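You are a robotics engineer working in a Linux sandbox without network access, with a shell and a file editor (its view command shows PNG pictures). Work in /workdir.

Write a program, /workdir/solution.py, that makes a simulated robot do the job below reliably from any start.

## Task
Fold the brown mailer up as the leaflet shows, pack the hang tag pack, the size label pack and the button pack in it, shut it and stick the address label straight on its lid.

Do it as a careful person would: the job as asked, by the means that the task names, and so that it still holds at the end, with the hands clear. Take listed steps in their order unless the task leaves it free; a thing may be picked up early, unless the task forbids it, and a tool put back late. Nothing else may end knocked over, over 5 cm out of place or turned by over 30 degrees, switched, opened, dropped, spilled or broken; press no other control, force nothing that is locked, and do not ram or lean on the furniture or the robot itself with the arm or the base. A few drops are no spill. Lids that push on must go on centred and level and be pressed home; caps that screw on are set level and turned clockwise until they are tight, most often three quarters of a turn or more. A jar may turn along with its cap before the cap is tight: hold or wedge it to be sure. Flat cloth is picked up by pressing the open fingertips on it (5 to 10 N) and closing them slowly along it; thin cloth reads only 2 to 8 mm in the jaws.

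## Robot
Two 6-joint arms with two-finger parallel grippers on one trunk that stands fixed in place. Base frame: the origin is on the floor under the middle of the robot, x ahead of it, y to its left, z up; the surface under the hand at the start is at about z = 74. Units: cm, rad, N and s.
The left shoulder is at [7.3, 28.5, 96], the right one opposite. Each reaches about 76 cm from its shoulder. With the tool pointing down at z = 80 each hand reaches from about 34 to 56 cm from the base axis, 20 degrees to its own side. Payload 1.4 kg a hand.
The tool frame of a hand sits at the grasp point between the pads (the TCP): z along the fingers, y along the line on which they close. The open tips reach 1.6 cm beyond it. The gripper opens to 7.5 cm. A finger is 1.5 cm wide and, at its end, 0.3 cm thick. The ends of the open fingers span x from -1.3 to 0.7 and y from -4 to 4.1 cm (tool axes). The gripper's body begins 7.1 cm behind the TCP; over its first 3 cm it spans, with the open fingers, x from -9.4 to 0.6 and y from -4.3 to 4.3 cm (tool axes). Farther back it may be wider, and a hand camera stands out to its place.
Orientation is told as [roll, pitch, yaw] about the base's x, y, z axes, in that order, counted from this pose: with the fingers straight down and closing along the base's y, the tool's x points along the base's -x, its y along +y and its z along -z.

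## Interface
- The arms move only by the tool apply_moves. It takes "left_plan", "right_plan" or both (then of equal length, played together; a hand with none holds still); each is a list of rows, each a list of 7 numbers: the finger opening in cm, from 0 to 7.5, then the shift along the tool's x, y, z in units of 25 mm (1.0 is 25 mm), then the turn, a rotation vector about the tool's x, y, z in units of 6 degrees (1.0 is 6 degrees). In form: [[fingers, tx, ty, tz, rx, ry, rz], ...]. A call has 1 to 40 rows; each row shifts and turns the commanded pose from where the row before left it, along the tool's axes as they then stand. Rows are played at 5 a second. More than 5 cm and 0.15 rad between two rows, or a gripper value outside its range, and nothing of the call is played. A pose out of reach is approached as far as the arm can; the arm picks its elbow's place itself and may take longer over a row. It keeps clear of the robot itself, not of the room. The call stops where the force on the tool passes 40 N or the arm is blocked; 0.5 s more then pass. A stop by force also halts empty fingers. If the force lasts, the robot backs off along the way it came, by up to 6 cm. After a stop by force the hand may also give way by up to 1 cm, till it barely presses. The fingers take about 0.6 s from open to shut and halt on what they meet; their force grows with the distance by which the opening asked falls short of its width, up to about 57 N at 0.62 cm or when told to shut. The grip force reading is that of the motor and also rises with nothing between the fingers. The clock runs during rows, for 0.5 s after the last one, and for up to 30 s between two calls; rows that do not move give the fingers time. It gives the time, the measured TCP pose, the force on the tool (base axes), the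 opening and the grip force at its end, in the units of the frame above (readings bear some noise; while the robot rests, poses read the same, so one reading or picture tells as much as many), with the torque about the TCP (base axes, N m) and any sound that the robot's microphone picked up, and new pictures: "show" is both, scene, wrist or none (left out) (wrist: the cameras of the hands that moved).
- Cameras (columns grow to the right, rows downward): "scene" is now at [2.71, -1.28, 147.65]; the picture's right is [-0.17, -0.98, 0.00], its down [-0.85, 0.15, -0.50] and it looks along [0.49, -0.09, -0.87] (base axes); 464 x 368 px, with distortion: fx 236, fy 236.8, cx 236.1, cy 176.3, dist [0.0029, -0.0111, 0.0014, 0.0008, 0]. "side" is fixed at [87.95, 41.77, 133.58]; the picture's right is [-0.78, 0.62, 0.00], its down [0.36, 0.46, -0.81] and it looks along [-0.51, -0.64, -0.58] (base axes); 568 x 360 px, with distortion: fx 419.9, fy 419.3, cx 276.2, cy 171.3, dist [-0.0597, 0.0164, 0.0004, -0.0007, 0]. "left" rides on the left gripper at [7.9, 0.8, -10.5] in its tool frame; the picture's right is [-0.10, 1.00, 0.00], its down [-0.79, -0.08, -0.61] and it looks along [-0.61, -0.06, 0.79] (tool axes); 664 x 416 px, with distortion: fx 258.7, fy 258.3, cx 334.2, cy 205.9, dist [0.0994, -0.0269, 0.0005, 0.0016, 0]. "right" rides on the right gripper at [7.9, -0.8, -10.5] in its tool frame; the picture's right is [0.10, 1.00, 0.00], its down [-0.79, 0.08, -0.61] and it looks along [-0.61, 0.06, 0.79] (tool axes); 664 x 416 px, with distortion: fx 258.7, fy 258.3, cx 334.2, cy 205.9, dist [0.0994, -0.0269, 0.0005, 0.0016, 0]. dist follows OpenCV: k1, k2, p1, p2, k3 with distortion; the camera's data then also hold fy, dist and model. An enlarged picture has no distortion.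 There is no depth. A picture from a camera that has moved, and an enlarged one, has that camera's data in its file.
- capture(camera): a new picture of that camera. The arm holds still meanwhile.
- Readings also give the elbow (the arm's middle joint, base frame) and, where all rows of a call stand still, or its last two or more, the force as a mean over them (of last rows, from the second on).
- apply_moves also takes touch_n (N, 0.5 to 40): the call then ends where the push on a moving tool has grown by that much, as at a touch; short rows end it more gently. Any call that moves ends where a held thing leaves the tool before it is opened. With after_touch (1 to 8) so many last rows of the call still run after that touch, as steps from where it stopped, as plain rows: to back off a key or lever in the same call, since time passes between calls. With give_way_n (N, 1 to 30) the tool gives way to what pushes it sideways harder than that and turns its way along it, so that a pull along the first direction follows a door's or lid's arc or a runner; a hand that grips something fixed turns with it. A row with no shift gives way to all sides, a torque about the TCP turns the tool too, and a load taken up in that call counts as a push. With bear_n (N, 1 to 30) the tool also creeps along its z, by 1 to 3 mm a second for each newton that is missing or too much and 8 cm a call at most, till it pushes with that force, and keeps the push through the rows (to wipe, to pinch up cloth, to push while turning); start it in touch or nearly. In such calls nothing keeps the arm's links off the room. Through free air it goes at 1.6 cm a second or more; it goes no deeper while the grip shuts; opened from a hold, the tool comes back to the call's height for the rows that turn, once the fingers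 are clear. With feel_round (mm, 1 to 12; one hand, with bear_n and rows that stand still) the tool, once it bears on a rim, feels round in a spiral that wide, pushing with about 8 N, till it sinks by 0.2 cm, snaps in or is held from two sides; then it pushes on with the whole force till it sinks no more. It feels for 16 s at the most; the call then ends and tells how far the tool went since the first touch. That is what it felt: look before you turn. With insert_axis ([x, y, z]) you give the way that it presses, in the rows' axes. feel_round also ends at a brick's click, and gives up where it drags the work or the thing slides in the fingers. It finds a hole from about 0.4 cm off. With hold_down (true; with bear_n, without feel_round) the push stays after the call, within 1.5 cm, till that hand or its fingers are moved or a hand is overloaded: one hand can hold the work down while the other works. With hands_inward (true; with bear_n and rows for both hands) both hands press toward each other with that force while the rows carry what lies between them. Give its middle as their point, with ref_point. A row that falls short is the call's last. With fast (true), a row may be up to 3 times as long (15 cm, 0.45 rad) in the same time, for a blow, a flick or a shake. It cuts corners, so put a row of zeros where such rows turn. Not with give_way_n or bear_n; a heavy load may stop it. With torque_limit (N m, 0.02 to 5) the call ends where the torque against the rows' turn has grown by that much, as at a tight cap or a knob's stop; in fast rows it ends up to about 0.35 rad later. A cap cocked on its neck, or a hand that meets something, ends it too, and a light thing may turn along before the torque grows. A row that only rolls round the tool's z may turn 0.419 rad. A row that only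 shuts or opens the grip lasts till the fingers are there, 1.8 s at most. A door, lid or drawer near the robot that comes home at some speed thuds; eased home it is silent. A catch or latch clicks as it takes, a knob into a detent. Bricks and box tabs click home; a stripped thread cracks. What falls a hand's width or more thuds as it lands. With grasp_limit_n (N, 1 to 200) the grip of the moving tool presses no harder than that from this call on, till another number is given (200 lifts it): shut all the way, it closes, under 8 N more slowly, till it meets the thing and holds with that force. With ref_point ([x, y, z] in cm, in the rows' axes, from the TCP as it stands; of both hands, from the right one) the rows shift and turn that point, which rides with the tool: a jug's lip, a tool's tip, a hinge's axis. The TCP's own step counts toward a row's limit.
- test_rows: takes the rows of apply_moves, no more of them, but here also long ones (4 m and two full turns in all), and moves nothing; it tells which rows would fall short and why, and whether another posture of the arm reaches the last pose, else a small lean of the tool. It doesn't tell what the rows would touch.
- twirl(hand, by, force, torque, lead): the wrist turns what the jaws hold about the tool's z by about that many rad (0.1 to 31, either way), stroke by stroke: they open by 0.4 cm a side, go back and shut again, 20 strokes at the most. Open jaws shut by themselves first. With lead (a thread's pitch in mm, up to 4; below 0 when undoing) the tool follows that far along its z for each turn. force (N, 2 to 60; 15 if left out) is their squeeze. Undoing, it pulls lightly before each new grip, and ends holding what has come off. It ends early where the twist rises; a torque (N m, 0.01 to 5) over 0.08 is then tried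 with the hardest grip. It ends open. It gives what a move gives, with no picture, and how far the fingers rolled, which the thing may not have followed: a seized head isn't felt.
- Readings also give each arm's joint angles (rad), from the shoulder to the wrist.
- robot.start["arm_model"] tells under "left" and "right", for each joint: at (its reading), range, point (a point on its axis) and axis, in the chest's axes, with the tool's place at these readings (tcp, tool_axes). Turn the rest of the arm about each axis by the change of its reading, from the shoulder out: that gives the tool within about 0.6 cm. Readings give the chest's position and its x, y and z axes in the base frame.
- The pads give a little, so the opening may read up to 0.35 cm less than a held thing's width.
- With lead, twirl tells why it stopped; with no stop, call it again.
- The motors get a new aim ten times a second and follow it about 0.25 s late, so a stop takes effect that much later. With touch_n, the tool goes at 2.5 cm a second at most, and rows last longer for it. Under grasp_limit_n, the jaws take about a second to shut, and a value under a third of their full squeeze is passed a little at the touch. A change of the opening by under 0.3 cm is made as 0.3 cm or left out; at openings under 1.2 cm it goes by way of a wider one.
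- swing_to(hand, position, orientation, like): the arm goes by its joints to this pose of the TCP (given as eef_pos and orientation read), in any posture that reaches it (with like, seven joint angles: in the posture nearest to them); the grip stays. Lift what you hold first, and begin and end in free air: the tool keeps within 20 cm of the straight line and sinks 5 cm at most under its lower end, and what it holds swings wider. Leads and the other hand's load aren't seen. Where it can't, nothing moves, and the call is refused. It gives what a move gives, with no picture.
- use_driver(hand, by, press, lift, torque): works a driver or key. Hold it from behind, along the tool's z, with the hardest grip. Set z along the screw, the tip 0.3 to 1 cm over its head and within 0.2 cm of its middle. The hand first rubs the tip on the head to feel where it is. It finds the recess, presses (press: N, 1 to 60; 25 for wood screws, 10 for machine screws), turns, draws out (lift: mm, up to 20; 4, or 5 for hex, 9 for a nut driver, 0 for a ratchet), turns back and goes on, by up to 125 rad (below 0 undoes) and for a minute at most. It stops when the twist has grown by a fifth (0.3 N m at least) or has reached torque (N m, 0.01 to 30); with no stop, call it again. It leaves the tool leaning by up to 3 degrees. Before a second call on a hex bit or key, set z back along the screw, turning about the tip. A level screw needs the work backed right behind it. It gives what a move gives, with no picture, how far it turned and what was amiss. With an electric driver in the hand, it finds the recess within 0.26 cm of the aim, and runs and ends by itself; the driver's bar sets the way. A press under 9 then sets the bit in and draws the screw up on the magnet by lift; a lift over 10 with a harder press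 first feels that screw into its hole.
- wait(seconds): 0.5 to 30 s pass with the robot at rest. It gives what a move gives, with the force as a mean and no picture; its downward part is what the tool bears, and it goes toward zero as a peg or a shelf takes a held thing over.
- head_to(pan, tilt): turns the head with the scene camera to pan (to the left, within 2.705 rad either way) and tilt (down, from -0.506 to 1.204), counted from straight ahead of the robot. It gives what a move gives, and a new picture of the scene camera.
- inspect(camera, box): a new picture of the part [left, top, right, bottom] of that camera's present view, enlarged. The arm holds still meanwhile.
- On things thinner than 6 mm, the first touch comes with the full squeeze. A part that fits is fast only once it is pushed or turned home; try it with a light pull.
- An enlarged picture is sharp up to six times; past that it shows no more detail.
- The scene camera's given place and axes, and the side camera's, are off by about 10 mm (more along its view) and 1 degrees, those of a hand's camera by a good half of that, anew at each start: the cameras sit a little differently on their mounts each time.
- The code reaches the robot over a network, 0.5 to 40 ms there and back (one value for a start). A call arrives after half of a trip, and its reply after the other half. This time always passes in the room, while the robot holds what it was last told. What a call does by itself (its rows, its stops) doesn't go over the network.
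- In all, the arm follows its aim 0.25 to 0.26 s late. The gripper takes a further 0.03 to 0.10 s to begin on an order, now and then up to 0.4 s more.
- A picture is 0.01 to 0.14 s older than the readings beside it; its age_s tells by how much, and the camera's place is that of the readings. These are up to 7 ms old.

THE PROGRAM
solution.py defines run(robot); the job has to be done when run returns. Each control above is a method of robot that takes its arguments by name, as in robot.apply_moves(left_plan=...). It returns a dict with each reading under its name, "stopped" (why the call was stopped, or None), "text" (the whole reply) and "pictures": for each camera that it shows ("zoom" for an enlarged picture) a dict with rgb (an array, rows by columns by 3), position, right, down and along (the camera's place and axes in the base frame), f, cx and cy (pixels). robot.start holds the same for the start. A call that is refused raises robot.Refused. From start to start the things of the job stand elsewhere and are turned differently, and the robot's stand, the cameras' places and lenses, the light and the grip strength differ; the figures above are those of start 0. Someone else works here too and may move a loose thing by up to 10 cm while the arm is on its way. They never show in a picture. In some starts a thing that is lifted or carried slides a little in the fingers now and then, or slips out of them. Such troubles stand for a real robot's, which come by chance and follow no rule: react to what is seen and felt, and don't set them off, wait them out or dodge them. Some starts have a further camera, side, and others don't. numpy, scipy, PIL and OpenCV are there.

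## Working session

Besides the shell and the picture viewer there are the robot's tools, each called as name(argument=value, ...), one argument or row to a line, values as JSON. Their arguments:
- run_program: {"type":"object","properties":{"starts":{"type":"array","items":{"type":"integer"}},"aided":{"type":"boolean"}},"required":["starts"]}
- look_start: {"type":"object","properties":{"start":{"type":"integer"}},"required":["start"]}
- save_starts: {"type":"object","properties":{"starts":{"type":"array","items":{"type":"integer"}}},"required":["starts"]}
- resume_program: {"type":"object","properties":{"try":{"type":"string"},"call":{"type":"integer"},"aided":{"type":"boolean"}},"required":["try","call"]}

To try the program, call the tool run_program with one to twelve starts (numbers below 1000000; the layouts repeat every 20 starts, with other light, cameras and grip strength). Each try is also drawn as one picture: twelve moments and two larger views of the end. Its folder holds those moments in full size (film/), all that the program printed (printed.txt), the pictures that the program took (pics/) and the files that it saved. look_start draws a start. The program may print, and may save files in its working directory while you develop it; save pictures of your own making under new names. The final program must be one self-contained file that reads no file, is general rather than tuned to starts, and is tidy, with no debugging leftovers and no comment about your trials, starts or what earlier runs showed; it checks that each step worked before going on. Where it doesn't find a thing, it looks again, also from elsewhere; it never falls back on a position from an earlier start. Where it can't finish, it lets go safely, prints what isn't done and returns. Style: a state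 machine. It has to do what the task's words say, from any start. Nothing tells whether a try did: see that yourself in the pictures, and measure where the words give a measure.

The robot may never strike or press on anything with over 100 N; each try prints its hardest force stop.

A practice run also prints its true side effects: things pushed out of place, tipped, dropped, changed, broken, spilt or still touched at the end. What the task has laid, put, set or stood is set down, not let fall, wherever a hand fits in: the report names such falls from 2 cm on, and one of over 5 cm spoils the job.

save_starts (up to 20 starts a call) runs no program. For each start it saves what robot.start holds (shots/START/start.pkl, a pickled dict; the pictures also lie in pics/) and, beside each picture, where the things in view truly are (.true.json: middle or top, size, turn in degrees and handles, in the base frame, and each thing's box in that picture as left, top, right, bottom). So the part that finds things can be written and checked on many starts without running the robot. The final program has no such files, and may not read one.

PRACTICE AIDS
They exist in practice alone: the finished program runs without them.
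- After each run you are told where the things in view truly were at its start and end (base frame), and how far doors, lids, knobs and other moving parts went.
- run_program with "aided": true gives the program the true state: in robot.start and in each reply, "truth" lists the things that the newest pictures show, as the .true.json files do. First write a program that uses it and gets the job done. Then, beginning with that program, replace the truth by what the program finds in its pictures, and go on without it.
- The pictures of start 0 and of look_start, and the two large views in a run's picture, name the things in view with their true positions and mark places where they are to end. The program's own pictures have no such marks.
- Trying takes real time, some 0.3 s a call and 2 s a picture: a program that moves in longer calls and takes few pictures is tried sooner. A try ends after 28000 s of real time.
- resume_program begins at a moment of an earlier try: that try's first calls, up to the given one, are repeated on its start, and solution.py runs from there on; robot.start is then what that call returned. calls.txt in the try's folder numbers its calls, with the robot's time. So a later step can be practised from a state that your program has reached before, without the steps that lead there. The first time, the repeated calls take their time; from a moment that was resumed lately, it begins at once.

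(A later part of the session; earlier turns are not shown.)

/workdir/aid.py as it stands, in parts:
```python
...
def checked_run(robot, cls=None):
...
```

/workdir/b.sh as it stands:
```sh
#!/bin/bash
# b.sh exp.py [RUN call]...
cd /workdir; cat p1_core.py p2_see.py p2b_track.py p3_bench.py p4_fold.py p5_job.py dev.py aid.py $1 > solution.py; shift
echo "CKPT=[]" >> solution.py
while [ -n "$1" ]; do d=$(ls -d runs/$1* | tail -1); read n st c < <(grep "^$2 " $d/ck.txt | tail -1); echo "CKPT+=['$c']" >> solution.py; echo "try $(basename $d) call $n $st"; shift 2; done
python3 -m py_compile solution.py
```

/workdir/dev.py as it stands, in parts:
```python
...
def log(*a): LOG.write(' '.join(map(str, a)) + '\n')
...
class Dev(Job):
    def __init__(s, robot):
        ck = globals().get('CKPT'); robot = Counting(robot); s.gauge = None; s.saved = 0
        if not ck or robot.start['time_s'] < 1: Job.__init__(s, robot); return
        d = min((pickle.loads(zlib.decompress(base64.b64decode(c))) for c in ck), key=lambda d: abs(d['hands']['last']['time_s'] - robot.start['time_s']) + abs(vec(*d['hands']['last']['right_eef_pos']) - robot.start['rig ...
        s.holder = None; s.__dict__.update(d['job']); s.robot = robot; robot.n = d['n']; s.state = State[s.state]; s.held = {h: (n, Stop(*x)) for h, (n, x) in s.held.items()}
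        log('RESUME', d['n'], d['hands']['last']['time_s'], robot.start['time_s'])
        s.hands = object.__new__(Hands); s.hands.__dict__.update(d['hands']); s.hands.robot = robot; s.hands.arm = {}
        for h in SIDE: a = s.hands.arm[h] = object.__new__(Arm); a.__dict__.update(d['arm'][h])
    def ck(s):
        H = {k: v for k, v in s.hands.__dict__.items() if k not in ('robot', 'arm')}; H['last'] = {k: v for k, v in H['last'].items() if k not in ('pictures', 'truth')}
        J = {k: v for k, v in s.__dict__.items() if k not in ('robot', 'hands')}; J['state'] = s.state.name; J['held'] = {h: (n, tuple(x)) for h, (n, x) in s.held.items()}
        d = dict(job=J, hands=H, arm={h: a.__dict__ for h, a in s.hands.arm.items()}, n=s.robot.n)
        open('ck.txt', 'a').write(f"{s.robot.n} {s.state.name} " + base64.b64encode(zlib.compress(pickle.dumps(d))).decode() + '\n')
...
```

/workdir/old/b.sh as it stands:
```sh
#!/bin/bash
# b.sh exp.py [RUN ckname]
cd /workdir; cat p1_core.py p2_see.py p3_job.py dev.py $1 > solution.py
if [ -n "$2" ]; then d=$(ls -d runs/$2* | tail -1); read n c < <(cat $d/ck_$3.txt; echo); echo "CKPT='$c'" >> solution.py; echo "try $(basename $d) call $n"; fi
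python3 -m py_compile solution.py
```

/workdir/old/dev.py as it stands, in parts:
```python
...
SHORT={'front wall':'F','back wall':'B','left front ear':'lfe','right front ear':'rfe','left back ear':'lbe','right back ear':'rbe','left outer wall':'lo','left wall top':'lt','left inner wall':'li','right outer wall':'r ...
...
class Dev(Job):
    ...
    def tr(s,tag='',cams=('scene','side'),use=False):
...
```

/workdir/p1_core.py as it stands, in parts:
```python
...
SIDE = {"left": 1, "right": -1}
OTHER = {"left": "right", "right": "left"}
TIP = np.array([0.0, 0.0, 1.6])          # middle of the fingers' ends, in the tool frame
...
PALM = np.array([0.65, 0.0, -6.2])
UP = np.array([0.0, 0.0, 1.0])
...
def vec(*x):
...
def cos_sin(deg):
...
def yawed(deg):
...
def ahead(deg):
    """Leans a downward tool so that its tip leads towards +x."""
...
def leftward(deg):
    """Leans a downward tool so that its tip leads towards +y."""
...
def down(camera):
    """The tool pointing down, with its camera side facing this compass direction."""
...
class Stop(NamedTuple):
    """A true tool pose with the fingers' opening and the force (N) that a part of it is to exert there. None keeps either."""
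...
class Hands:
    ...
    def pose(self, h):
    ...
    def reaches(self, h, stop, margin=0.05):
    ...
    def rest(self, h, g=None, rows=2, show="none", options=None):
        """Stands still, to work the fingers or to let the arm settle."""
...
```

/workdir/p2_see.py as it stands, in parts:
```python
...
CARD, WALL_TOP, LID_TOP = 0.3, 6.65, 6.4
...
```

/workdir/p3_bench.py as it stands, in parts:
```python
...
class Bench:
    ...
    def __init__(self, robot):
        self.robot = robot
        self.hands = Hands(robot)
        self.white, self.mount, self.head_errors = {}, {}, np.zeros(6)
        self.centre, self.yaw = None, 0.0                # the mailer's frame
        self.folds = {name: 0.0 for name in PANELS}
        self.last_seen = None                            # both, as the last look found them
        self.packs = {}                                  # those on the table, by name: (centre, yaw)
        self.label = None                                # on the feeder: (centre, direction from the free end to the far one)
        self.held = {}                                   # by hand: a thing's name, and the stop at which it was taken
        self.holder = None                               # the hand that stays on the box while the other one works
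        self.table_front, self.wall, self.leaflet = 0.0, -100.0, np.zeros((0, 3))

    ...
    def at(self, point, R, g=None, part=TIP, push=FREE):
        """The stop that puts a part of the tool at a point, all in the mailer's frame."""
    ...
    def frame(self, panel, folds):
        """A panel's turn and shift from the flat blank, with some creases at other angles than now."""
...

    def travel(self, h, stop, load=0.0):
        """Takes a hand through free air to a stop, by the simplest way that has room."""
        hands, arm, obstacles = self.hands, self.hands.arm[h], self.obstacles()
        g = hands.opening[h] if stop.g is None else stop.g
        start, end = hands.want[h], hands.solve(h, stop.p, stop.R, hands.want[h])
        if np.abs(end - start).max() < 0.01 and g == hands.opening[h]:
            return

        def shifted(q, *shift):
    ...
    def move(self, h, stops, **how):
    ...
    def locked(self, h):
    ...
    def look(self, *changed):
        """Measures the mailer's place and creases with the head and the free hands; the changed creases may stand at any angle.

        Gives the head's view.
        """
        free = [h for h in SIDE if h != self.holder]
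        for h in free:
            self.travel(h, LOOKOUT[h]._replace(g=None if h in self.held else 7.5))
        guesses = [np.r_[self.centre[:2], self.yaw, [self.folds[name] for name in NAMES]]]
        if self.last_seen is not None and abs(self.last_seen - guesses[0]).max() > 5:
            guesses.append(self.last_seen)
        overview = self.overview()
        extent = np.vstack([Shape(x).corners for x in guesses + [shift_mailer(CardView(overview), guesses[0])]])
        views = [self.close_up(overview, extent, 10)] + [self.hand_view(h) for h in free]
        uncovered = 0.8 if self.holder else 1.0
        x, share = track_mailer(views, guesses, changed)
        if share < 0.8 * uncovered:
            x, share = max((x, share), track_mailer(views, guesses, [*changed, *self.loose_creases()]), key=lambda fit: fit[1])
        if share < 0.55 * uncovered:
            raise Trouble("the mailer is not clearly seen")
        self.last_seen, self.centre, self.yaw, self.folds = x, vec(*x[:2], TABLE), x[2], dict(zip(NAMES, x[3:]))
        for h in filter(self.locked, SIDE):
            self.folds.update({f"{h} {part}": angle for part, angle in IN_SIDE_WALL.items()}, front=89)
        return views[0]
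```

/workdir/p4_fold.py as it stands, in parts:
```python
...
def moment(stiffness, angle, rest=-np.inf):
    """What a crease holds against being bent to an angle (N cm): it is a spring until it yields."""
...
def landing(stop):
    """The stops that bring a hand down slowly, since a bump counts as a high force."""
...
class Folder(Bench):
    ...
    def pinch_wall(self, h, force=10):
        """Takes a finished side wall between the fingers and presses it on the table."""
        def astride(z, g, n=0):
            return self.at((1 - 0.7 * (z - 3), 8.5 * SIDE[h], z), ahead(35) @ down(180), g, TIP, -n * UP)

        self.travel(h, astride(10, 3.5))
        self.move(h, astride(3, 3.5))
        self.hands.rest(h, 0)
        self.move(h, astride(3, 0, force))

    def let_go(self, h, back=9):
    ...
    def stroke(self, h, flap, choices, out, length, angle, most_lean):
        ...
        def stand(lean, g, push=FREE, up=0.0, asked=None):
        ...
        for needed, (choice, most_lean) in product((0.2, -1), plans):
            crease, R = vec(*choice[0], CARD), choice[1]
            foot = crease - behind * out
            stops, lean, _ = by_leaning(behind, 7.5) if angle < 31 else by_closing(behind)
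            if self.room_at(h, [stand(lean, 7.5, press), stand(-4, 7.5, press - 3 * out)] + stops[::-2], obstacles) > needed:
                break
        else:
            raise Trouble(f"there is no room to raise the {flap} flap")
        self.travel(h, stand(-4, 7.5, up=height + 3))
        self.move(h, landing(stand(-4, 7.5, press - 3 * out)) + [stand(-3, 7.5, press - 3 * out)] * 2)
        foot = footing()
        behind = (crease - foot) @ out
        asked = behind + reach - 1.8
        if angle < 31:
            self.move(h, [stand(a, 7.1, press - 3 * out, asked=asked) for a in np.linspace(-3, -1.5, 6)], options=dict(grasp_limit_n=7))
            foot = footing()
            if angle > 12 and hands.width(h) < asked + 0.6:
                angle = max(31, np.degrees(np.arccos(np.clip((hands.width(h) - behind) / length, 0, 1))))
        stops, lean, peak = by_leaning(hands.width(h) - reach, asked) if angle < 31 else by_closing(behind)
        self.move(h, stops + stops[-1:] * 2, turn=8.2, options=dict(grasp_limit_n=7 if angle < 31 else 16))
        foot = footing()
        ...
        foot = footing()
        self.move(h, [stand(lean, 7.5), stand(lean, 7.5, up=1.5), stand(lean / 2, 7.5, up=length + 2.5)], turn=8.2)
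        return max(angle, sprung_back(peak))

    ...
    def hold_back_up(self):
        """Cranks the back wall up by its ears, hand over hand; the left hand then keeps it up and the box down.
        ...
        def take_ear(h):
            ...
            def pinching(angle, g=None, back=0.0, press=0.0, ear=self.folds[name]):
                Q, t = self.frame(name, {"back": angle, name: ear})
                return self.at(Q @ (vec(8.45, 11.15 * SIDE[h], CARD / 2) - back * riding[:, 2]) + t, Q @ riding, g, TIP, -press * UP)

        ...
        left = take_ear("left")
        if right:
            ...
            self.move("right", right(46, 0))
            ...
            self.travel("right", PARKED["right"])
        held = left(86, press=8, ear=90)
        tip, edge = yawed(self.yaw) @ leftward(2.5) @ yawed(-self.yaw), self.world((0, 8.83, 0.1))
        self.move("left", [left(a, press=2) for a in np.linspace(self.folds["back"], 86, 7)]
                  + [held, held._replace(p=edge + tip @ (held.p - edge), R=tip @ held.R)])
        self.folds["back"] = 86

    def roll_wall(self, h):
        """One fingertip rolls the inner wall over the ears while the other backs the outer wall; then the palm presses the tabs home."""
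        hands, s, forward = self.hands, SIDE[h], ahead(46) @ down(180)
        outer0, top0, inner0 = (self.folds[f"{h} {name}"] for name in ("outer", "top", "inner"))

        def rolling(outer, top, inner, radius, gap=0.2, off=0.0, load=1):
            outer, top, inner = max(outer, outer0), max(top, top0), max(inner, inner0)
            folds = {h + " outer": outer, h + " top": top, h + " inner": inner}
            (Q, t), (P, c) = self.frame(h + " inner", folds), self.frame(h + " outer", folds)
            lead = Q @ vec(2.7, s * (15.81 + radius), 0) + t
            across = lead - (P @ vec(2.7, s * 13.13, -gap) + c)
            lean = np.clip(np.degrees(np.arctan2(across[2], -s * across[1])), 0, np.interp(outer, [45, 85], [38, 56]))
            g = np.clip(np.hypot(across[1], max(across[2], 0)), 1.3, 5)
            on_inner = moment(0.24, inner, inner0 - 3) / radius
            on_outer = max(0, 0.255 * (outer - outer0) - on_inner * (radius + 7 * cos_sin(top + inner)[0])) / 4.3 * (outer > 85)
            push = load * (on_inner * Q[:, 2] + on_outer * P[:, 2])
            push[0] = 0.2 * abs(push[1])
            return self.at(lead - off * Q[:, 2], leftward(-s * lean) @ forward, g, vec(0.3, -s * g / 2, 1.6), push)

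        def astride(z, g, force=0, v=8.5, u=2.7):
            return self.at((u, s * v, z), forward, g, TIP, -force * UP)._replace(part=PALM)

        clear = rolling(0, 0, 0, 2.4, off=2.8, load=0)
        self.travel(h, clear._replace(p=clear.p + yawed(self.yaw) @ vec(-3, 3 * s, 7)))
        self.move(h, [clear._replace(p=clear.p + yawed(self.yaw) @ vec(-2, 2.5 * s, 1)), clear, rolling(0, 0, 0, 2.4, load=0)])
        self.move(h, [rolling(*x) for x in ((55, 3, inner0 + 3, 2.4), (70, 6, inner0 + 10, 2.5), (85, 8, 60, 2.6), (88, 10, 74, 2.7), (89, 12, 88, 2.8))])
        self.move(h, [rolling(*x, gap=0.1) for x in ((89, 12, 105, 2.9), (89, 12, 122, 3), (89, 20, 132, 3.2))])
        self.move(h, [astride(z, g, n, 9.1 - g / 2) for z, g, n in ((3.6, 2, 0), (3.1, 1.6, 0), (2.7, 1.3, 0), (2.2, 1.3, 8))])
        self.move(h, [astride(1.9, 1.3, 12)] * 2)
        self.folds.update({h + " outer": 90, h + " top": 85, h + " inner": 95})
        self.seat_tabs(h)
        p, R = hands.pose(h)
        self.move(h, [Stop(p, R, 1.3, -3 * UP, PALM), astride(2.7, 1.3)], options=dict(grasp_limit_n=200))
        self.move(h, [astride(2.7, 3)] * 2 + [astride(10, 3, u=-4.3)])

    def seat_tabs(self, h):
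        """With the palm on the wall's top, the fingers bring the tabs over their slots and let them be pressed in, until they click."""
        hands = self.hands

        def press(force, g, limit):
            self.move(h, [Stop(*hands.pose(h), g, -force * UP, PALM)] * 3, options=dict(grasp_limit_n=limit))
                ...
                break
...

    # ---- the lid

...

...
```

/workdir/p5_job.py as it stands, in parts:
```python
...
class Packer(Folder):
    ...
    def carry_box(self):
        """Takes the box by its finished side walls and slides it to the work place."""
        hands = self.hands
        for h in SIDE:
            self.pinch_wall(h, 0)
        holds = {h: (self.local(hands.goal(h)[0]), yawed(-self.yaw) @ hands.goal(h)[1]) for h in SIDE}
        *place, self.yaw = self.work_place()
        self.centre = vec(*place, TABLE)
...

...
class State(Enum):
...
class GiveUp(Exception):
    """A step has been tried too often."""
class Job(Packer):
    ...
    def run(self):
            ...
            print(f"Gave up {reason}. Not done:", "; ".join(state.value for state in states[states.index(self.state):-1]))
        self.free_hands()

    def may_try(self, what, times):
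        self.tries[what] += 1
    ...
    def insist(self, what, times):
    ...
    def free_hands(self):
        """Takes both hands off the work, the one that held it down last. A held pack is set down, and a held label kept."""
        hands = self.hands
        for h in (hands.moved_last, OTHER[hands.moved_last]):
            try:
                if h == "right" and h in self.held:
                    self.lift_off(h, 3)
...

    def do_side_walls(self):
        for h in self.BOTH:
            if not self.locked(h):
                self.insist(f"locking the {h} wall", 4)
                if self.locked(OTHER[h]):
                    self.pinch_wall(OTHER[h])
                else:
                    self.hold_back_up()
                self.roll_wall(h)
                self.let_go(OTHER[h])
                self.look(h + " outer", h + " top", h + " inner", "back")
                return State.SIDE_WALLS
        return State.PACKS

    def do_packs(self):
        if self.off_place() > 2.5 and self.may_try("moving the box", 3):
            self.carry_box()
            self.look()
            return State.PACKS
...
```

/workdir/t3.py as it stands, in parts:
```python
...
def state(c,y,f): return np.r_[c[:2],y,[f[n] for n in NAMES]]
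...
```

View /workdir/v/m.png

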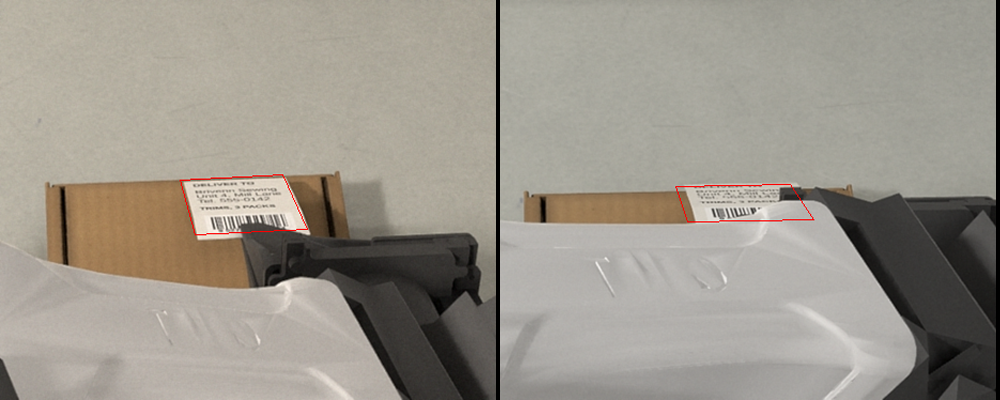

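```bash
cd /workdir && python3 - <<'E'
import re
s=open('p4_fold.py').read()
# --- stroke: flat flaps are caught with both tips on the table; lift-off within reach
s=s.replace('''        self.travel(h, stand(-4, 7.5, up=height + 3))
        self.move(h, landing(stand(-4, 7.5, press - 3 * out)) + [stand(-3, 7.5, press - 3 * out)] * 2)
''','''        tilt, footed, squeeze = (-4.5, -18 * UP - 4 * out, 9) if angle < 5 else (-3, press - 3 * out, 7)
        self.travel(h, self.eased(h, stand(-4, 7.5, up=height + 3)))
        self.move(h, landing(stand(tilt - 1, 7.5, footed)) + [stand(tilt, 7.5, footed)] * 2)
''')
s=s.replace('''            self.move(h, [stand(a, 7.1, press - 3 * out, asked=asked) for a in np.linspace(-3, -1.5, 6)], options=dict(grasp_limit_n=7))
''','''            self.move(h, [stand(tilt + a, 7.1, footed, asked=asked) for a in np.linspace(0, 1.5, 6)], options=dict(grasp_limit_n=squeeze))
''')
s=s.replace('''stand(lean / 2, 7.5, up=length + 2.5)], turn=8.2)''','''self.eased(h, stand(lean / 2, 7.5, up=length + 2.5))], turn=8.2)''')
a=s.index('    def roll_wall(self, h):'); b=s.index('    # ---- the lid')
s=s[:a]+'''    def roll_wall(self, h):
        """One fingertip rolls the inner wall over the ears while the other backs the outer wall; then the palm presses the tabs home."""
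        hands, s, forward, radius = self.hands, SIDE[h], ahead(46) @ down(180), 4.3
        outer0, top0, inner0 = (self.folds[f"{h} {name}"] for name in ("outer", "top", "inner"))

        def rolling(outer, top, inner, off=0.0, load=1):
            outer, top, inner = max(outer, outer0), max(top, top0), max(top + inner, top0 + inner0) - max(top, top0)
            folds = {h + " outer": outer, h + " top": top, h + " inner": inner}
            (Q, t), (P, c) = self.frame(h + " inner", folds), self.frame(h + " outer", folds)
            lead = Q @ vec(2.7, s * (15.81 + radius), 0) + t
            across = lead - (P @ vec(2.7, s * 11.4, -0.1) + c)
            lean = np.clip(np.degrees(np.arctan2(across[2], -s * across[1])), 2, np.interp(outer, [45, 85], [38, 54]))
            g = np.clip(across @ P[:, 2] / cos_sin(lean + outer - 90)[0], np.clip(np.linalg.norm(across), 1.3, 5), 7.5)
            closing = np.clip((top + inner - 125) / 30, 0, 1)
            push = (1 - closing) * moment(0.24, inner, inner0 - 3) / radius * Q[:, 2] + (outer > 85) * vec(0.3, -1.5 * s, -2 * closing)
            return self.at(lead - off * Q[:, 2], leftward(-s * lean) @ forward, g, vec(0.3, -s * g / 2, 1.6), load * push)

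        def astride(z, g, force=0, u=2.7):
            return self.at((u, s * 8.45, z), forward, g, TIP, -force * UP)._replace(part=PALM)

        clear = rolling(0, 0, 0, off=2, load=0)
        self.travel(h, clear._replace(p=clear.p + yawed(self.yaw) @ vec(-3, 2 * s, 6)))
        self.move(h, [clear._replace(p=clear.p + yawed(self.yaw) @ vec(-2, 1.5 * s, 1)), clear, rolling(0, 0, 0, load=0)])
        self.move(h, [rolling(*x) for x in ((55, 3, 36), (70, 6, 44), (85, 8, 60), (88, 10, 74), (89, 12, 88))])
        self.move(h, [rolling(*x) for x in ((89, 12, 104), (89, 12, 118), (89, 18, 126), (90, 32, 125), (90, 48, 124))])
        self.move(h, [astride(2.2, 1.3, 6), astride(1.9, 1.3, 12), astride(1.9, 1.3, 12)])
        home = self.seat_tabs(h)
        self.folds.update(zip((h + " outer", h + " top", h + " inner"), (90, 85, 95) if home else (52, 36, 75)))
        self.move(h, [Stop(*hands.pose(h), 1.3, -3 * UP, PALM), astride(2.7, 1.3)], options=dict(grasp_limit_n=200))
        self.move(h, [astride(2.7, 3 if home else 7)] * 3 + [astride(11, None, u=-4.3)])

    def seat_tabs(self, h):
        """With the palm on the wall's top, the fingers bring the tabs over their slots; the palm presses ever harder until they click."""
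        hands = self.hands

        def press(force, g, limit=200):
            self.move(h, [Stop(*hands.pose(h), g, force * vec(0, -0.12 * SIDE[h], -1), PALM)] * 3, options=dict(grasp_limit_n=limit))
            self.note(f'p{force:.0f},{g}', h)
            return np.linalg.norm(hands.last[h + "_contact_force"])

        hands.clicks = 0
        press(22, 1.3)
        for _ in range(3):
            press(12, 1.3)
            press(12, 0, 25)
            force = 23
            press(force, 0, 25)
            while (felt := press(force, 1.3)) < 36 and hands.clicks < 2 and force < 50:
                force += np.clip(37 - felt, 0, 8) / 2 + 0.5
            if hands.clicks >= 2:
                return True
        return False

    def note(self, *a): pass

'''+s[b:]
s=s.replace('vec(8.45, 11.15 * SIDE[h], CARD / 2) - back * riding[:, 2]','vec(9.3, 10.3 * SIDE[h], CARD / 2) - back * riding[:, 2]')
s=s.replace('held = left(86, press=8, ear=90)','held = left(86, press=8, ear=87)')
open('p4_fold.py','w').write(s)

s=open('p3_bench.py').read()
s=s.replace('''    def travel(self, h, stop, load=0.0):''','''    def eased(self, h, stop):
        """The stop with the tool leaning as much farther ahead as the arm needs to reach it."""
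        point = stop.p + stop.R @ stop.part
        leaning = (stop._replace(p=point - R @ stop.part, R=R) for R in (ahead(lean) @ stop.R for lean in range(0, 40, 5)))
        return next((option for option in leaning if self.hands.reaches(h, option, 0.02)), stop)

    def travel(self, h, stop, load=0.0):''')
s=s.replace('''        self.holder = None                               # the hand that stays on the box while the other one works
''','''        self.holding = {}                                # the stop of a hand that stays on the box while the other one works
''')
s=s.replace("free = [h for h in SIDE if h != self.holder]","free = [h for h in SIDE if h not in self.holding]").replace("0.8 if self.holder else 1.0","0.8 if self.holding else 1.0")
open('p3_bench.py','w').write(s)

s=open('p4_fold.py').read()
s=s.replace('''        self.move("left", [left(a, press=2) for a in np.linspace(self.folds["back"], 86, 7)]
                  + [held, held._replace(p=edge + tip @ (held.p - edge), R=tip @ held.R)])
''','''        self.holding["left"] = held._replace(p=edge + tip @ (held.p - edge), R=tip @ held.R)
        self.move("left", [left(a, press=2) for a in np.linspace(self.folds["back"], 86, 7)] + [held, self.holding["left"]])
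''')
s=s.replace('''        self.move(h, astride(3, 0, force))
''','''        self.holding[h] = astride(3, 0, force)
        self.move(h, self.holding[h])
''')
s=s.replace('''        hands = self.hands
        p, R = hands.pose(h)
        self.move(h, Stop(p, R))
        hands.rest(h, min''','''        hands = self.hands
        p, R = hands.pose(h)
        self.holding.pop(h, None)
        self.move(h, Stop(p, R))
        hands.rest(h, min''')
open('p4_fold.py','w').write(s)

s=open('p5_job.py').read()
a=s.index('    def do_side_walls(self):'); b=s.index('    def do_packs(self):')
s=s[:a]+'''    def do_side_walls(self):
        h = next((h for h in self.BOTH if not self.locked(h)), None)
        for holder in [holder for holder in self.holding if self.locked(OTHER[holder])]:
            self.let_go(holder)
        if h is None:
            self.look()
            return State.PACKS
        if OTHER[h] in self.holding:
            self.insist(f"locking the {h} wall", 5)
            self.roll_wall(h)
            self.look(h + " outer", h + " top", h + " inner")
        else:
            self.insist("holding the box", 5)
            self.pinch_wall(OTHER[h]) if self.locked(OTHER[h]) else self.hold_back_up()
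            self.look("back")
        return State.SIDE_WALLS

'''+s[b:]
s=s.replace('''        self.free_hands()

    def may_try''','''        self.holding.clear()
        self.free_hands()

    def may_try''')
s=s.replace('''        """Takes both hands off the work, the one that held it down last. A held pack is set down, and a held label kept."""
        hands = self.hands
        for h in (hands.moved_last, OTHER[hands.moved_last]):
            try:
                if h == "right"''','''        """Takes the hands off the work, the one that pressed it down last. A held pack is set down; a label or a wall is kept."""
        hands = self.hands
        for h in (hands.moved_last, OTHER[hands.moved_last]):
            try:
                if h in self.holding:
                    self.move(h, self.holding[h])
                    continue
                if h == "right"''')
open('p5_job.py','w').write(s)
s=open('dev.py').read().replace("s.holder = None; ","s.holding = {}; ").replace("for h, (n, x) in s.held.items()}\n        log","for h, (n, x) in s.held.items()}; s.holding = {h: Stop(*x) for h, x in s.holding.items()}\n        log").replace("J['state'] = s.state.name;","J['state'] = s.state.name; J['holding'] = {h: tuple(x) for h, x in s.holding.items()};")
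open('dev.py','w').write(s)
E
cat > x.py <<'E'
TESTROWS = 1
class X(Checked):
    def note(s, tag, h):
        s.tr(tag, [h + ' outer', h + ' top', h + ' inner'], h, cams=('left', 'side'), hs=(h,))
    def do_packs(self): raise GiveUp('exp')
def run(robot): checked_run(robot, X)
E
./b.sh x.py 104_start102 506 104_start100 475
```

```text
try 104_start102 call 506 SIDE_WALLS
try 104_start100 call 475 SIDE_WALLS
```

resume_program(
  try="104_start102",
  call=506,
  aided=true,
)

```text
start 102: the program ran to its end; ended at 1153 s after 265 calls; force stops 2, the hardest at 43 N; side effects: none; picture: runs/114_start102/film.png
truly, at the start (base frame, cm): brown mailer middle [25.5, -2.3, 74.1], turned -96.0 degrees; hang tag pack middle [39.0, -32.9, 74.8], turned 47.0 degrees; brown mailer inside top [25.9, -2.3, 74.3], turned -96.0 degrees; size label pack middle [52.4, -30.7, 74.8], turned -74.0 degrees; button pack middle [24.0, -33.9, 74.8], turned -62.0 degrees; address label middle [46.4, 27.2, 81.5], turned -109.0 degrees; brown mailer left outer wall middle [26.8, 9.6, 74.1], turned to -0.0 degrees (shut 90.0, open 0.0); brown mailer back wall middle [34.3, -3.2, 74.1], turned to -0.0 degrees (shut 90.0, open 0.0); brown mailer right inner wall middle [23.6, -21.1, 74.1], turned to 0.0 degrees (shut 90.0, open 0.0); brown mailer right back ear middle [33.0, -14.1, 74.1], turned to 0.0 degrees (shut 90.0, open 0.0); brown mailer left back ear middle [35.3, 7.7, 74.1], turned to 0.0 degrees (shut 90.0, open 0.0); brown mailer right wall top middle [23.9, -17.7, 74.1], turned to 0.0 degrees (shut 90.0, open 0.0); brown mailer left wall top middle [27.2, 13.1, 74.1], turned to 0.0 degrees (shut 90.0, open 0.0); brown mailer front wall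 middle [16.8, -1.4, 74.1], turned to 0.0 degrees (shut 90.0, open 0.0); brown mailer right outer wall middle [24.3, -14.2, 74.1], turned to -0.0 degrees (shut 90.0, open 0.0); brown mailer left front ear middle [18.1, 9.5, 74.1], turned to -0.0 degrees (shut 90.0, open 0.0)
truly, at the end (base frame, cm): brown mailer middle [34.6, 1.9, 74.1], turned -132.0 degrees; hang tag pack middle [33.9, -35.0, 74.8], turned -1.0 degrees; brown mailer inside top [34.9, 1.6, 74.3], turned -132.0 degrees; size label pack middle [52.4, -30.7, 74.8], turned -74.0 degrees; button pack middle [24.0, -33.9, 74.8], turned -62.0 degrees; address label middle [46.4, 27.2, 81.5], turned -109.0 degrees; brown mailer right lid wing middle [38.5, -15.1, 82.2], turned to 0.3 degrees (shut 90.0, open 0.0); brown mailer left inner wall middle [44.6, 12.9, 81.8], turned to 31.9 degrees (shut 90.0, open 0.0); brown mailer front wall middle [30.1, 6.0, 77.2], turned to 81.3 degrees (shut 90.0, open 0.0); brown mailer left front ear middle [37.8, 10.9, 77.5], turned to 83.2 degrees (shut 90.0, open 0.0); brown mailer left wall top middle [43.9, 12.1, 78.6], turned to 1.4 degrees (shut 90.0, open 0.0); brown mailer right wall top middle [26.0, -7.7, 79.3], turned to 39.1 degrees (shut 90.0, open 0.0); brown mailer right inner wall middle [27.9, -5.5, 80.8], turned to 68.5 degrees (shut 90.0, open 0.0); brown mailer right back ear middle [33.4, -8.7, 78.0], turned to 85.6 degrees (shut 90.0, open 0.0); brown mailer left outer wall middle [42.1, 10.2, 76.3], turned to 41.6 degrees (shut 90.0, open 0.0); brown mailer right front ear middle [26.0, -2.2, 77.5], turned to 83.1 degrees (shut 90.0, open 0.0)
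truly, parts that move: brown mailer left outer wall turns from 90 (shut) to 0 (open) degrees: -0 at the start, -0 to 43.3 on the way, 41.6 at the end; brown mailer back wall turns from 90 (shut) to 0 (open) degrees: -0 at the start, -0 to 85.7 on the way, 42.9 at the end; brown mailer right inner wall turns from 90 (shut) to 0 (open) degrees: 0 at the start, 0 to 123.4 on the way, 68.5 at the end; brown mailer right back ear turns from 90 (shut) to 0 (open) degrees: 0 at the start, 0 to 90 on the way, 85.6 at the end; brown mailer left back ear turns from 90 (shut) to 0 (open) degrees: 0 at the start, 0 to 129.4 on the way, 85.2 at the end; brown mailer right wall top turns from 90 (shut) to 0 (open) degrees: 0 at the start, 0 to 71.3 on the way, 39.1 at the end; brown mailer left wall top turns from 90 (shut) to 0 (open) degrees: 0 at the start, 0 to 1.4 on the way, 1.4 at the end; brown mailer front wall turns from 90 (shut) to 0 (open) degrees: 0 at the start, 0 to 82.1 on the way, 81.3 at the end
```

```bash
cd /workdir; cut -c1-200 runs/114_*/log.txt
```

```text
RESUME 506 763.9 763.9
- 506 hold_back_up
  LOOK 538 t=794 [39.4 -4.2] -4  | pred back=86 | front=79 back=85 lfe=84 lbe=92 lo=42 li=32 rfe=85 rbe=85 ro=41 ri=34 | share 0.77
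- 538 roll_wall right
  TR 552 p22,1.3 ro=90.4 rt=50.6 ri=122.8 box [39.4 -4.1] -5 0 | r g=1.35 gf=8 tip=[ 2.5  -7.99  2.05] f=[  3.   1. -18.] read=[-2. -1. 22.]
   STOP 554 stopped in row 3 (right hand): the held thing left the tool; the commanded pose is now the measured one
  TR 557 p12,1.3 ro=90.4 rt=53.2 ri=121.6 box [39.5 -4.1] -5 0 | r g=1.25 gf=3 tip=[ 2.69 -8.02  2.17] f=[  1.   0. -10.] read=[-0. -1. 13.]
  TR 560 p12,0 ro=90.4 rt=57.7 ri=121.8 box [39.5 -4.1] -5 0 | r g=0.82 gf=33 tip=[ 2.69 -8.17  2.16] f=[  2.   0. -10.] read=[ 2.  0. 13.]
  TR 563 p23,0 ro=90.4 rt=58.8 ri=120.8 box [39.5 -4.1] -5 0 | r g=0.82 gf=33 tip=[ 2.4  -8.31  1.93] f=[  4.   1. -19.] read=[ 1. -1. 26.]
  TR 566 p23,1.3 ro=89.9 rt=65.5 ri=109.7 box [39.5 -4.1] -5 0 | r g=1.32 gf=1 tip=[ 2.53 -8.04  1.99] f=[  2.   0. -18.] read=[-3. -3. 24.]
  TR 569 p28,1.3 ro=89.6 rt=69.6 ri=105.8 box [39.5 -4.1] -5 0 | r g=1.32 gf=2 tip=[ 2.21 -8.31  1.49] f=[  2.   1. -20.] read=[-2. -2. 27.]
  TR 572 p32,1.3 ro=89.5 rt=71.2 ri=104.3 box [39.5 -4.1] -5 0 | r g=1.32 gf=2 tip=[ 2.18 -8.3   1.44] f=[  4.   1. -25.] read=[-1. -5. 34.]
  TR 575 p34,1.3 ro=89.6 rt=71.3 ri=104.2 box [39.5 -4.1] -5 0 | r g=1.32 gf=2 tip=[ 2.28 -8.3   1.54] f=[  4.   1. -27.] read=[-3. -6. 36.]
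  TR 578 p12,1.3 ro=89.6 rt=70.5 ri=105.0 box [39.5 -4.1] -5 0 | r g=1.29 gf=0 tip=[ 2.97 -8.    2.46] f=[  3.   1. -13.] read=[-1. -2. 17.]
  TR 581 p12,0 ro=89.9 rt=69.4 ri=109.3 box [39.5 -4.1] -5 0 | r g=0.99 gf=23 tip=[ 2.99 -8.1   2.51] f=[  2.   0. -10.] read=[ 1. -2. 16.]
  TR 584 p23,0 ro=89.9 rt=69.4 ri=109.4 box [39.5 -4.1] -5 0 | r g=0.96 gf=22 tip=[ 2.69 -8.26  2.25] f=[  3.   1. -18.] read=[-0. -2. 26.]
  TR 587 p23,1.3 ro=89.8 rt=69.8 ri=109.0 box [39.5 -4.1] -5 0 | r g=1.29 gf=1 tip=[ 2.72 -8.12  2.26] f=[  2.   0. -17.] read=[ 0. -2. 24.]
  TR 590 p28,1.3 ro=89.8 rt=69.9 ri=108.9 box [39.5 -4.1] -5 0 | r g=1.29 gf=1 tip=[ 2.5  -8.3   1.89] f=[  1.   0. -20.] read=[-0. -2. 27.]
  TR 593 p32,1.3 ro=89.8 rt=70.1 ri=108.6 box [39.5 -4.1] -5 0 | r g=1.29 gf=1 tip=[ 2.49 -8.29  1.87] f=[  3.   1. -24.] read=[-0. -3. 32.]
  TR 596 p35,1.3 ro=89.7 rt=70.3 ri=108.4 box [39.5 -4.1] -5 0 | r g=1.25 gf=0 tip=[ 2.51 -8.29  1.91] f=[  4.   1. -27.] read=[ 1. -3. 34.]
  TR 599 p37,1.3 ro=89.7 rt=70.3 ri=108.3 box [39.5 -4.1] -5 0 | r g=1.25 gf=0 tip=[ 2.56 -8.28  2.05] f=[  4.   1. -29.] read=[-1. -2. 36.]
  TR 602 p12,1.3 ro=89.8 rt=69.8 ri=108.8 box [39.5 -4.1] -5 0 | r g=1.25 gf=0 tip=[ 3.31 -7.98  3.03] f=[  2.   1. -12.] read=[-0. -1. 14.]
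  TR 605 p12,0 ro=89.8 rt=69.5 ri=109.0 box [39.5 -4.1] -5 0 | r g=1.06 gf=26 tip=[ 3.33 -8.05  3.09] f=[ 2.  1. -9.] read=[ 3. -1. 12.]
  TR 608 p23,0 ro=89.8 rt=69.6 ri=109.0 box [39.5 -4.1] -5 0 | r g=0.99 gf=24 tip=[ 3.08 -8.19  2.83] f=[  3.   1. -17.] read=[ 1. -2. 25.]
  TR 611 p23,1.3 ro=89.7 rt=70.0 ri=108.6 box [39.5 -4.1] -5 0 | r g=1.29 gf=0 tip=[ 3.06 -8.11  2.8 ] f=[  2.   0. -17.] read=[-0. -1. 23.]
  TR 614 p28,1.3 ro=89.8 rt=70.0 ri=108.5 box [39.5 -4.1] -5 0 | r g=1.29 gf=0 tip=[ 2.94 -8.2   2.63] f=[  2.   0. -20.] read=[ 1. -2. 26.]
  TR 617 p32,1.3 ro=89.7 rt=70.2 ri=108.3 box [39.5 -4.1] -5 0 | r g=1.29 gf=0 tip=[ 2.8  -8.25  2.38] f=[  1.   0. -22.] read=[ 1. -2. 30.]
  TR 620 p36,1.3 ro=89.7 rt=70.3 ri=108.2 box [39.5 -4.1] -5 0 | r g=1.29 gf=0 tip=[ 2.8  -8.22  2.39] f=[  3.   1. -26.] read=[ 0. -2. 33.]
   STOP 622 stopped in row 3 (right hand): the force on the tool passed its limit at 40 N (the readings are from after the stop); the commanded pose is now the measured one
PRINT While locking the side walls: stopped in row 3 (right hand): the force on the tool passed its limit at 40 N (the readings are from after the stop); the commanded pose is now the measured one
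- 622 recover
  LOOK 634 t=850 [38.  -3.9] -14  | pred base=0 front=79 back=86 lid=-1 | front=82 back=86 lfe=84 lbe=100 lo=42 li=32 rfe=106 rbe=86 ro=53 rt=26 ri=84 rw=2 | share 0.69 WRONG lfe=93/84 li=66/32 rbe=10
   packs htp [ 35. -35.] 0 slp [ 54. -30.] 108 bp [ 25. -34.] 119
- 646 roll_wall right
  TR 662 p22,1.3 ro=? rt=? ri=? box [21.4 22.3] 25 26 | r g=1.19 gf=0 tip=[ 1.37 -9.63  0.57] f=[  3.   0. -17.] read=[-3. -2. 20.]
  TR 667 p12,1.3 ro=? rt=? ri=? box [21.4 22.3] 25 26 | r g=1.19 gf=0 tip=[ 1.45 -9.62  0.68] f=[  2.   0. -10.] read=[-1. -1. 10.]
  TR 672 p12,0 ro=? rt=? ri=? box [21.4 22.3] 25 26 | r g=0.00 gf=26 tip=[ 1.5  -9.07  0.66] f=[ 0. -1. -8.] read=[-2. -0. 10.]
  TR 677 p23,0 ro=? rt=? ri=? box [21.4 22.3] 25 26 | r g=0.00 gf=26 tip=[ 1.38 -9.06  0.55] f=[  3.   0. -18.] read=[-4. -2. 21.]
  TR 682 p23,1.3 ro=? rt=? ri=? box [21.4 22.3] 25 26 | r g=1.25 gf=0 tip=[ 1.38 -9.68  0.6 ] f=[  4.   1. -20.] read=[-5. -4. 22.]
  TR 687 p28,1.3 ro=? rt=? ri=? box [21.4 22.3] 25 26 | r g=1.25 gf=0 tip=[ 1.29 -9.76  0.56] f=[  3.   0. -22.] read=[-5. -2. 23.]
  TR 692 p32,1.3 ro=? rt=? ri=? box [21.4 22.3] 25 26 | r g=1.25 gf=0 tip=[ 1.17 -9.85  0.41] f=[  2.  -0. -24.] read=[-4. -3. 26.]
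  TR 697 p36,1.3 ro=? rt=? ri=? box [21.4 22.3] 25 26 | r g=1.25 gf=0 tip=[ 1.04 -9.97  0.2 ] f=[  2.  -0. -26.] read=[-5. -4. 30.]
   STOP 699 stopped in row 3 (right hand): the force on the tool passed its limit at 43 N (the readings are from after the stop); the commanded pose is now the measured one
PRINT While locking the side walls: stopped in row 3 (right hand): the force on the tool passed its limit at 43 N (the readings are from after the stop); the commanded pose is now the measured one
- 699 recover
  LOOK 711 t=904 [38.  -3.9] -14  | pred base=0 front=84 back=84 lid=2 | front=82 back=82 lid=-6 lfe=83 lbe=128 lo=42 li=32 rfe=106 rbe=86 ro=53 rt=26 ri=84 rw=2 | share 0.24 0.24 WRONG lbe=103/128 lf
PRINT While looking again: the mailer is not clearly seen
  LOOK 715 t=922 [38.  -3.9] -14  | pred base=0 front=84 back=84 lid=2 | front=82 back=82 lid=-5 lfe=83 lbe=128 lo=42 li=32 rfe=106 rbe=86 ro=53 rt=26 ri=84 rw=2 | share 0.21 0.21 WRONG lbe=103/128 lf
PRINT While looking again: the mailer is not clearly seen
  LOOK 719 t=940 [38.  -3.9] -14  | pred base=0 front=84 back=84 lid=2 | front=82 back=82 lid=-5 lfe=83 lbe=128 lo=42 li=32 rfe=106 rbe=86 ro=53 rt=26 ri=84 rw=2 | share 0.24 0.24 WRONG lbe=103/128 lf
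PRINT While looking again: the mailer is not clearly seen
  LOOK 723 t=957 [38.  -3.9] -14  | pred base=0 front=84 back=84 lid=2 | front=82 back=82 lid=-5 lfe=83 lbe=128 lo=42 li=32 rfe=106 rbe=86 ro=53 rt=26 ri=84 rw=2 | share 0.29 0.29 WRONG lbe=103/128 lf
PRINT While looking again: the mailer is not clearly seen
  LOOK 727 t=973 [38.  -3.9] -14  | pred base=0 front=84 back=84 lid=2 | front=81 back=82 lid=-5 lfe=83 lbe=129 lo=42 li=32 rfe=106 rbe=86 ro=53 rt=26 ri=84 rw=2 | share 0.29 0.29 WRONG lbe=103/129 lf
PRINT While looking again: the mailer is not clearly seen
  LOOK 731 t=992 [38.  -3.9] -14  | pred base=0 front=84 back=84 lid=2 | front=81 back=82 lid=-5 lfe=83 lbe=129 lo=42 li=32 rfe=106 rbe=86 ro=53 rt=26 ri=84 rw=2 | share 0.24 0.24 WRONG lbe=103/129 lf
PRINT While looking again: the mailer is not clearly seen
  LOOK 735 t=1009 [38.  -3.9] -14  | pred base=0 front=84 back=84 lid=2 | front=81 back=82 lid=-5 lfe=83 lbe=129 lo=42 li=32 rfe=106 rbe=86 ro=53 rt=26 ri=84 rw=2 | share 0.19 0.19 WRONG lbe=103/129 l
PRINT While looking again: the mailer is not clearly seen
  LOOK 739 t=1028 [38.  -3.9] -14  | pred base=0 front=84 back=84 lid=2 | front=81 back=82 lid=-5 lfe=83 lbe=129 lo=42 li=32 rfe=106 rbe=86 ro=53 rt=26 ri=84 rw=2 | share 0.23 0.23 WRONG lbe=103/129 l
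PRINT While looking again: the mailer is not clearly seen
  LOOK 743 t=1047 [38.  -3.9] -14  | pred base=0 front=84 back=84 lid=2 | front=81 back=82 lid=-5 lfe=83 lbe=129 lo=42 li=32 rfe=106 rbe=86 ro=53 rt=26 ri=84 rw=2 | share 0.16 0.16 WRONG lbe=103/129 l
PRINT While looking again: the mailer is not clearly seen
  LOOK 747 t=1065 [38.  -3.9] -14  | pred base=0 front=84 back=84 lid=2 | front=81 back=82 lid=-5 lfe=83 lbe=129 lo=42 li=32 rfe=106 rbe=86 ro=53 rt=26 ri=84 rw=2 | share 0.17 0.17 WRONG lbe=103/129 l
PRINT While looking again: the mailer is not clearly seen
  LOOK 751 t=1082 [38.  -3.9] -14  | pred base=0 front=84 back=84 lid=2 | front=81 back=82 lid=-5 lfe=83 lbe=129 lo=42 li=32 rfe=106 rbe=86 ro=53 rt=26 ri=84 rw=2 | share 0.22 0.22 WRONG lbe=103/129 l
PRINT While looking again: the mailer is not clearly seen
  LOOK 755 t=1099 [38.  -3.9] -14  | pred base=0 front=84 back=84 lid=2 | front=81 back=82 lid=-5 lfe=83 lbe=129 lo=42 li=32 rfe=106 rbe=86 ro=53 rt=26 ri=84 rw=2 | share 0.19 0.19 WRONG lbe=103/129 l
PRINT While looking again: the mailer is not clearly seen
  LOOK 759 t=1116 [38.  -3.9] -14  | pred base=0 front=84 back=84 lid=2 | front=81 back=82 lid=-5 lfe=83 lbe=129 lo=42 li=32 rfe=106 rbe=86 ro=53 rt=26 ri=84 rw=2 | share 0.27 0.27 WRONG lbe=103/129 l
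PRINT While looking again: the mailer is not clearly seen
  LOOK 763 t=1133 [38.  -3.9] -14  | pred base=0 front=84 back=84 lid=2 | front=81 back=82 lid=-5 lfe=83 lbe=129 lo=42 li=32 rfe=106 rbe=86 ro=53 rt=26 ri=84 rw=2 | share 0.26 0.26 WRONG lbe=103/129 l
PRINT While looking again: the mailer is not clearly seen
PRINT Gave up recovering. Not done: locking the side walls; packing the packs; folding the lid's wings; shutting the lid; sticking the label on; pressing the label down
label in box frame [-8.78 26.27  7.5 ] 24.0 0
END SIDE_WALLS 771 1153.3
```

```bash
cd /workdir
cat > x.py <<'E'
TESTROWS = 0
class X(Checked):
    def note(s, tag, h):
        f = s.tr(tag, [h + ' outer', h + ' top', h + ' inner'], h, cams=('left', 'side'), hs=(h,))
        try:
            a = np.radians(np.cumsum([f[h + ' ' + k] for k in ('outer', 'top', 'inner')])); L = vec(6.31, .67, 6.29)
            log('         tab v=%.2f z=%.3f' % (8.83 + L @ np.cos(a), .15 + L @ np.sin(a)))
        except KeyError: pass
    def seat_tabs(self, h):
        hands, s = self.hands, SIDE[h]
        R0 = yawed(self.yaw) @ ahead(46) @ down(180)
        def press(force, g, limit=200, roll=0):
            if hands.clicks >= 2: return
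            p, R = hands.pose(h); palm = p + R @ PALM
            R = yawed(self.yaw) @ leftward(s * roll) @ ahead(46) @ down(180)
            self.move(h, [Stop(palm - R @ PALM, R, g, -force * UP, PALM)] * 3, options=dict(grasp_limit_n=limit))
            self.note(f'p{force:.0f},{g},{limit},r{roll}', h)
        hands.clicks = 0
        press(24, 1.3); press(12, 1.3)
        if h == 'right':
            for x in ((12, .95), (22, .95), (29, .95), (12, 1.3), (12, .85), (22, .85), (29, .85), (29, 1.3)): press(*x)
        press(12, 1.3)
        for r in (3, 5, 7): press(12, 1.3, 200, r)
        press(22, 1.3, 200, 7); press(29, 1.3, 200, 7); press(29, 1.3, 200, 9); press(29, 1.3, 200, 4)
        if hands.clicks < 2: raise GiveUp('no click')
        return True
    def do_packs(self): raise GiveUp('exp')
    def free_hands(s): pass
    def recover(s): raise GiveUp('trouble')
def run(robot): checked_run(robot, X)
E
./b.sh x.py 104_start102 506 104_start100 475
```

```text
try 104_start102 call 506 SIDE_WALLS
try 104_start100 call 475 SIDE_WALLS
```

resume_program(
  try="104_start102",
  call=506,
  aided=true,
)

```text
start 102: the program ran to its end; ended at 834 s after 66 calls; force stops 0; side effects: parcel left back ear is still touched; parcel right side is still touched; parcel right roll is still touched; picture: runs/115_start102/film.png
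truly, at the start (base frame, cm): brown mailer middle [25.5, -2.3, 74.1], turned -96.0 degrees; hang tag pack middle [39.0, -32.9, 74.8], turned 47.0 degrees; brown mailer inside top [25.9, -2.3, 74.3], turned -96.0 degrees; size label pack middle [52.4, -30.7, 74.8], turned -74.0 degrees; button pack middle [24.0, -33.9, 74.8], turned -62.0 degrees; address label middle [46.4, 27.2, 81.5], turned -109.0 degrees; brown mailer left outer wall middle [26.8, 9.6, 74.1], turned to -0.0 degrees (shut 90.0, open 0.0); brown mailer back wall middle [34.3, -3.2, 74.1], turned to -0.0 degrees (shut 90.0, open 0.0); brown mailer right inner wall middle [23.6, -21.1, 74.1], turned to 0.0 degrees (shut 90.0, open 0.0); brown mailer right back ear middle [33.0, -14.1, 74.1], turned to 0.0 degrees (shut 90.0, open 0.0); brown mailer left back ear middle [35.3, 7.7, 74.1], turned to 0.0 degrees (shut 90.0, open 0.0); brown mailer right wall top middle [23.9, -17.7, 74.1], turned to 0.0 degrees (shut 90.0, open 0.0); brown mailer left wall top middle [27.2, 13.1, 74.1], turned to 0.0 degrees (shut 90.0, open 0.0); brown mailer front wall middle [16.8, -1.4, 74.1], turned to 0.0 degrees (shut 90.0, open 0.0); brown mailer right outer wall middle [24.3, -14.2, 74.1], turned to -0.0 degrees (shut 90.0, open 0.0); brown mailer left front ear middle [18.1, 9.5, 74.1], turned to -0.0 degrees (shut 90.0, open 0.0)
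truly, at the end (base frame, cm): brown mailer middle [38.9, -4.8, 74.1], turned -95.0 degrees; hang tag pack middle [33.9, -35.0, 74.8], turned -1.0 degrees; brown mailer inside top [39.3, -4.8, 74.3], turned -95.0 degrees; size label pack middle [52.4, -30.7, 74.8], turned -74.0 degrees; button pack middle [24.0, -33.9, 74.8], turned -62.0 degrees; address label middle [46.4, 27.2, 81.5], turned -109.0 degrees; brown mailer right back ear middle [41.5, -13.5, 77.4], turned to 90.0 degrees (shut 90.0, open 0.0); brown mailer right outer wall middle [38.1, -13.5, 77.3], turned to 90.4 degrees (shut 90.0, open 0.0); brown mailer right inner wall middle [38.2, -12.8, 77.5], turned to 100.9 degrees (shut 90.0, open 0.0); brown mailer left back ear middle [43.0, 3.3, 77.4], turned to 91.9 degrees (shut 90.0, open 0.0); brown mailer right wall top middle [38.1, -13.2, 80.5], turned to 78.4 degrees (shut 90.0, open 0.0); brown mailer left outer wall middle [39.9, 6.4, 76.3], turned to 42.1 degrees (shut 90.0, open 0.0); brown mailer right front ear middle [34.6, -12.9, 77.5], turned to 89.9 degrees (shut 90.0, open 0.0); brown mailer left wall top middle [40.1, 9.0, 78.6], turned to 1.2 degrees (shut 90.0, open 0.0); brown mailer left front ear middle [36.1, 4.3, 77.5], turned to 83.5 degrees (shut 90.0, open 0.0); brown mailer left inner wall middle [40.2, 10.0, 81.8], turned to 31.7 degrees (shut 90.0, open 0.0)
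truly, parts that move: brown mailer left outer wall turns from 90 (shut) to 0 (open) degrees: -0 at the start, -0 to 43.3 on the way, 42.1 at the end; brown mailer back wall turns from 90 (shut) to 0 (open) degrees: -0 at the start, -0 to 85.2 on the way, 85.2 at the end; brown mailer right inner wall turns from 90 (shut) to 0 (open) degrees: 0 at the start, 0 to 123.4 on the way, 100.9 at the end; brown mailer right back ear turns from 90 (shut) to 0 (open) degrees: 0 at the start, 0 to 90.8 on the way, 90 at the end; brown mailer left back ear turns from 90 (shut) to 0 (open) degrees: 0 at the start, 0 to 93.3 on the way, 91.9 at the end; brown mailer right wall top turns from 90 (shut) to 0 (open) degrees: 0 at the start, 0 to 78.4 on the way, 78.4 at the end; brown mailer left wall top turns from 90 (shut) to 0 (open) degrees: 0 at the start, 0 to 1.2 on the way, 1.2 at the end; brown mailer front wall turns from 90 (shut) to 0 (open) degrees: 0 at the start, 0 to 78.9 on the way, 78.8 at the end
```

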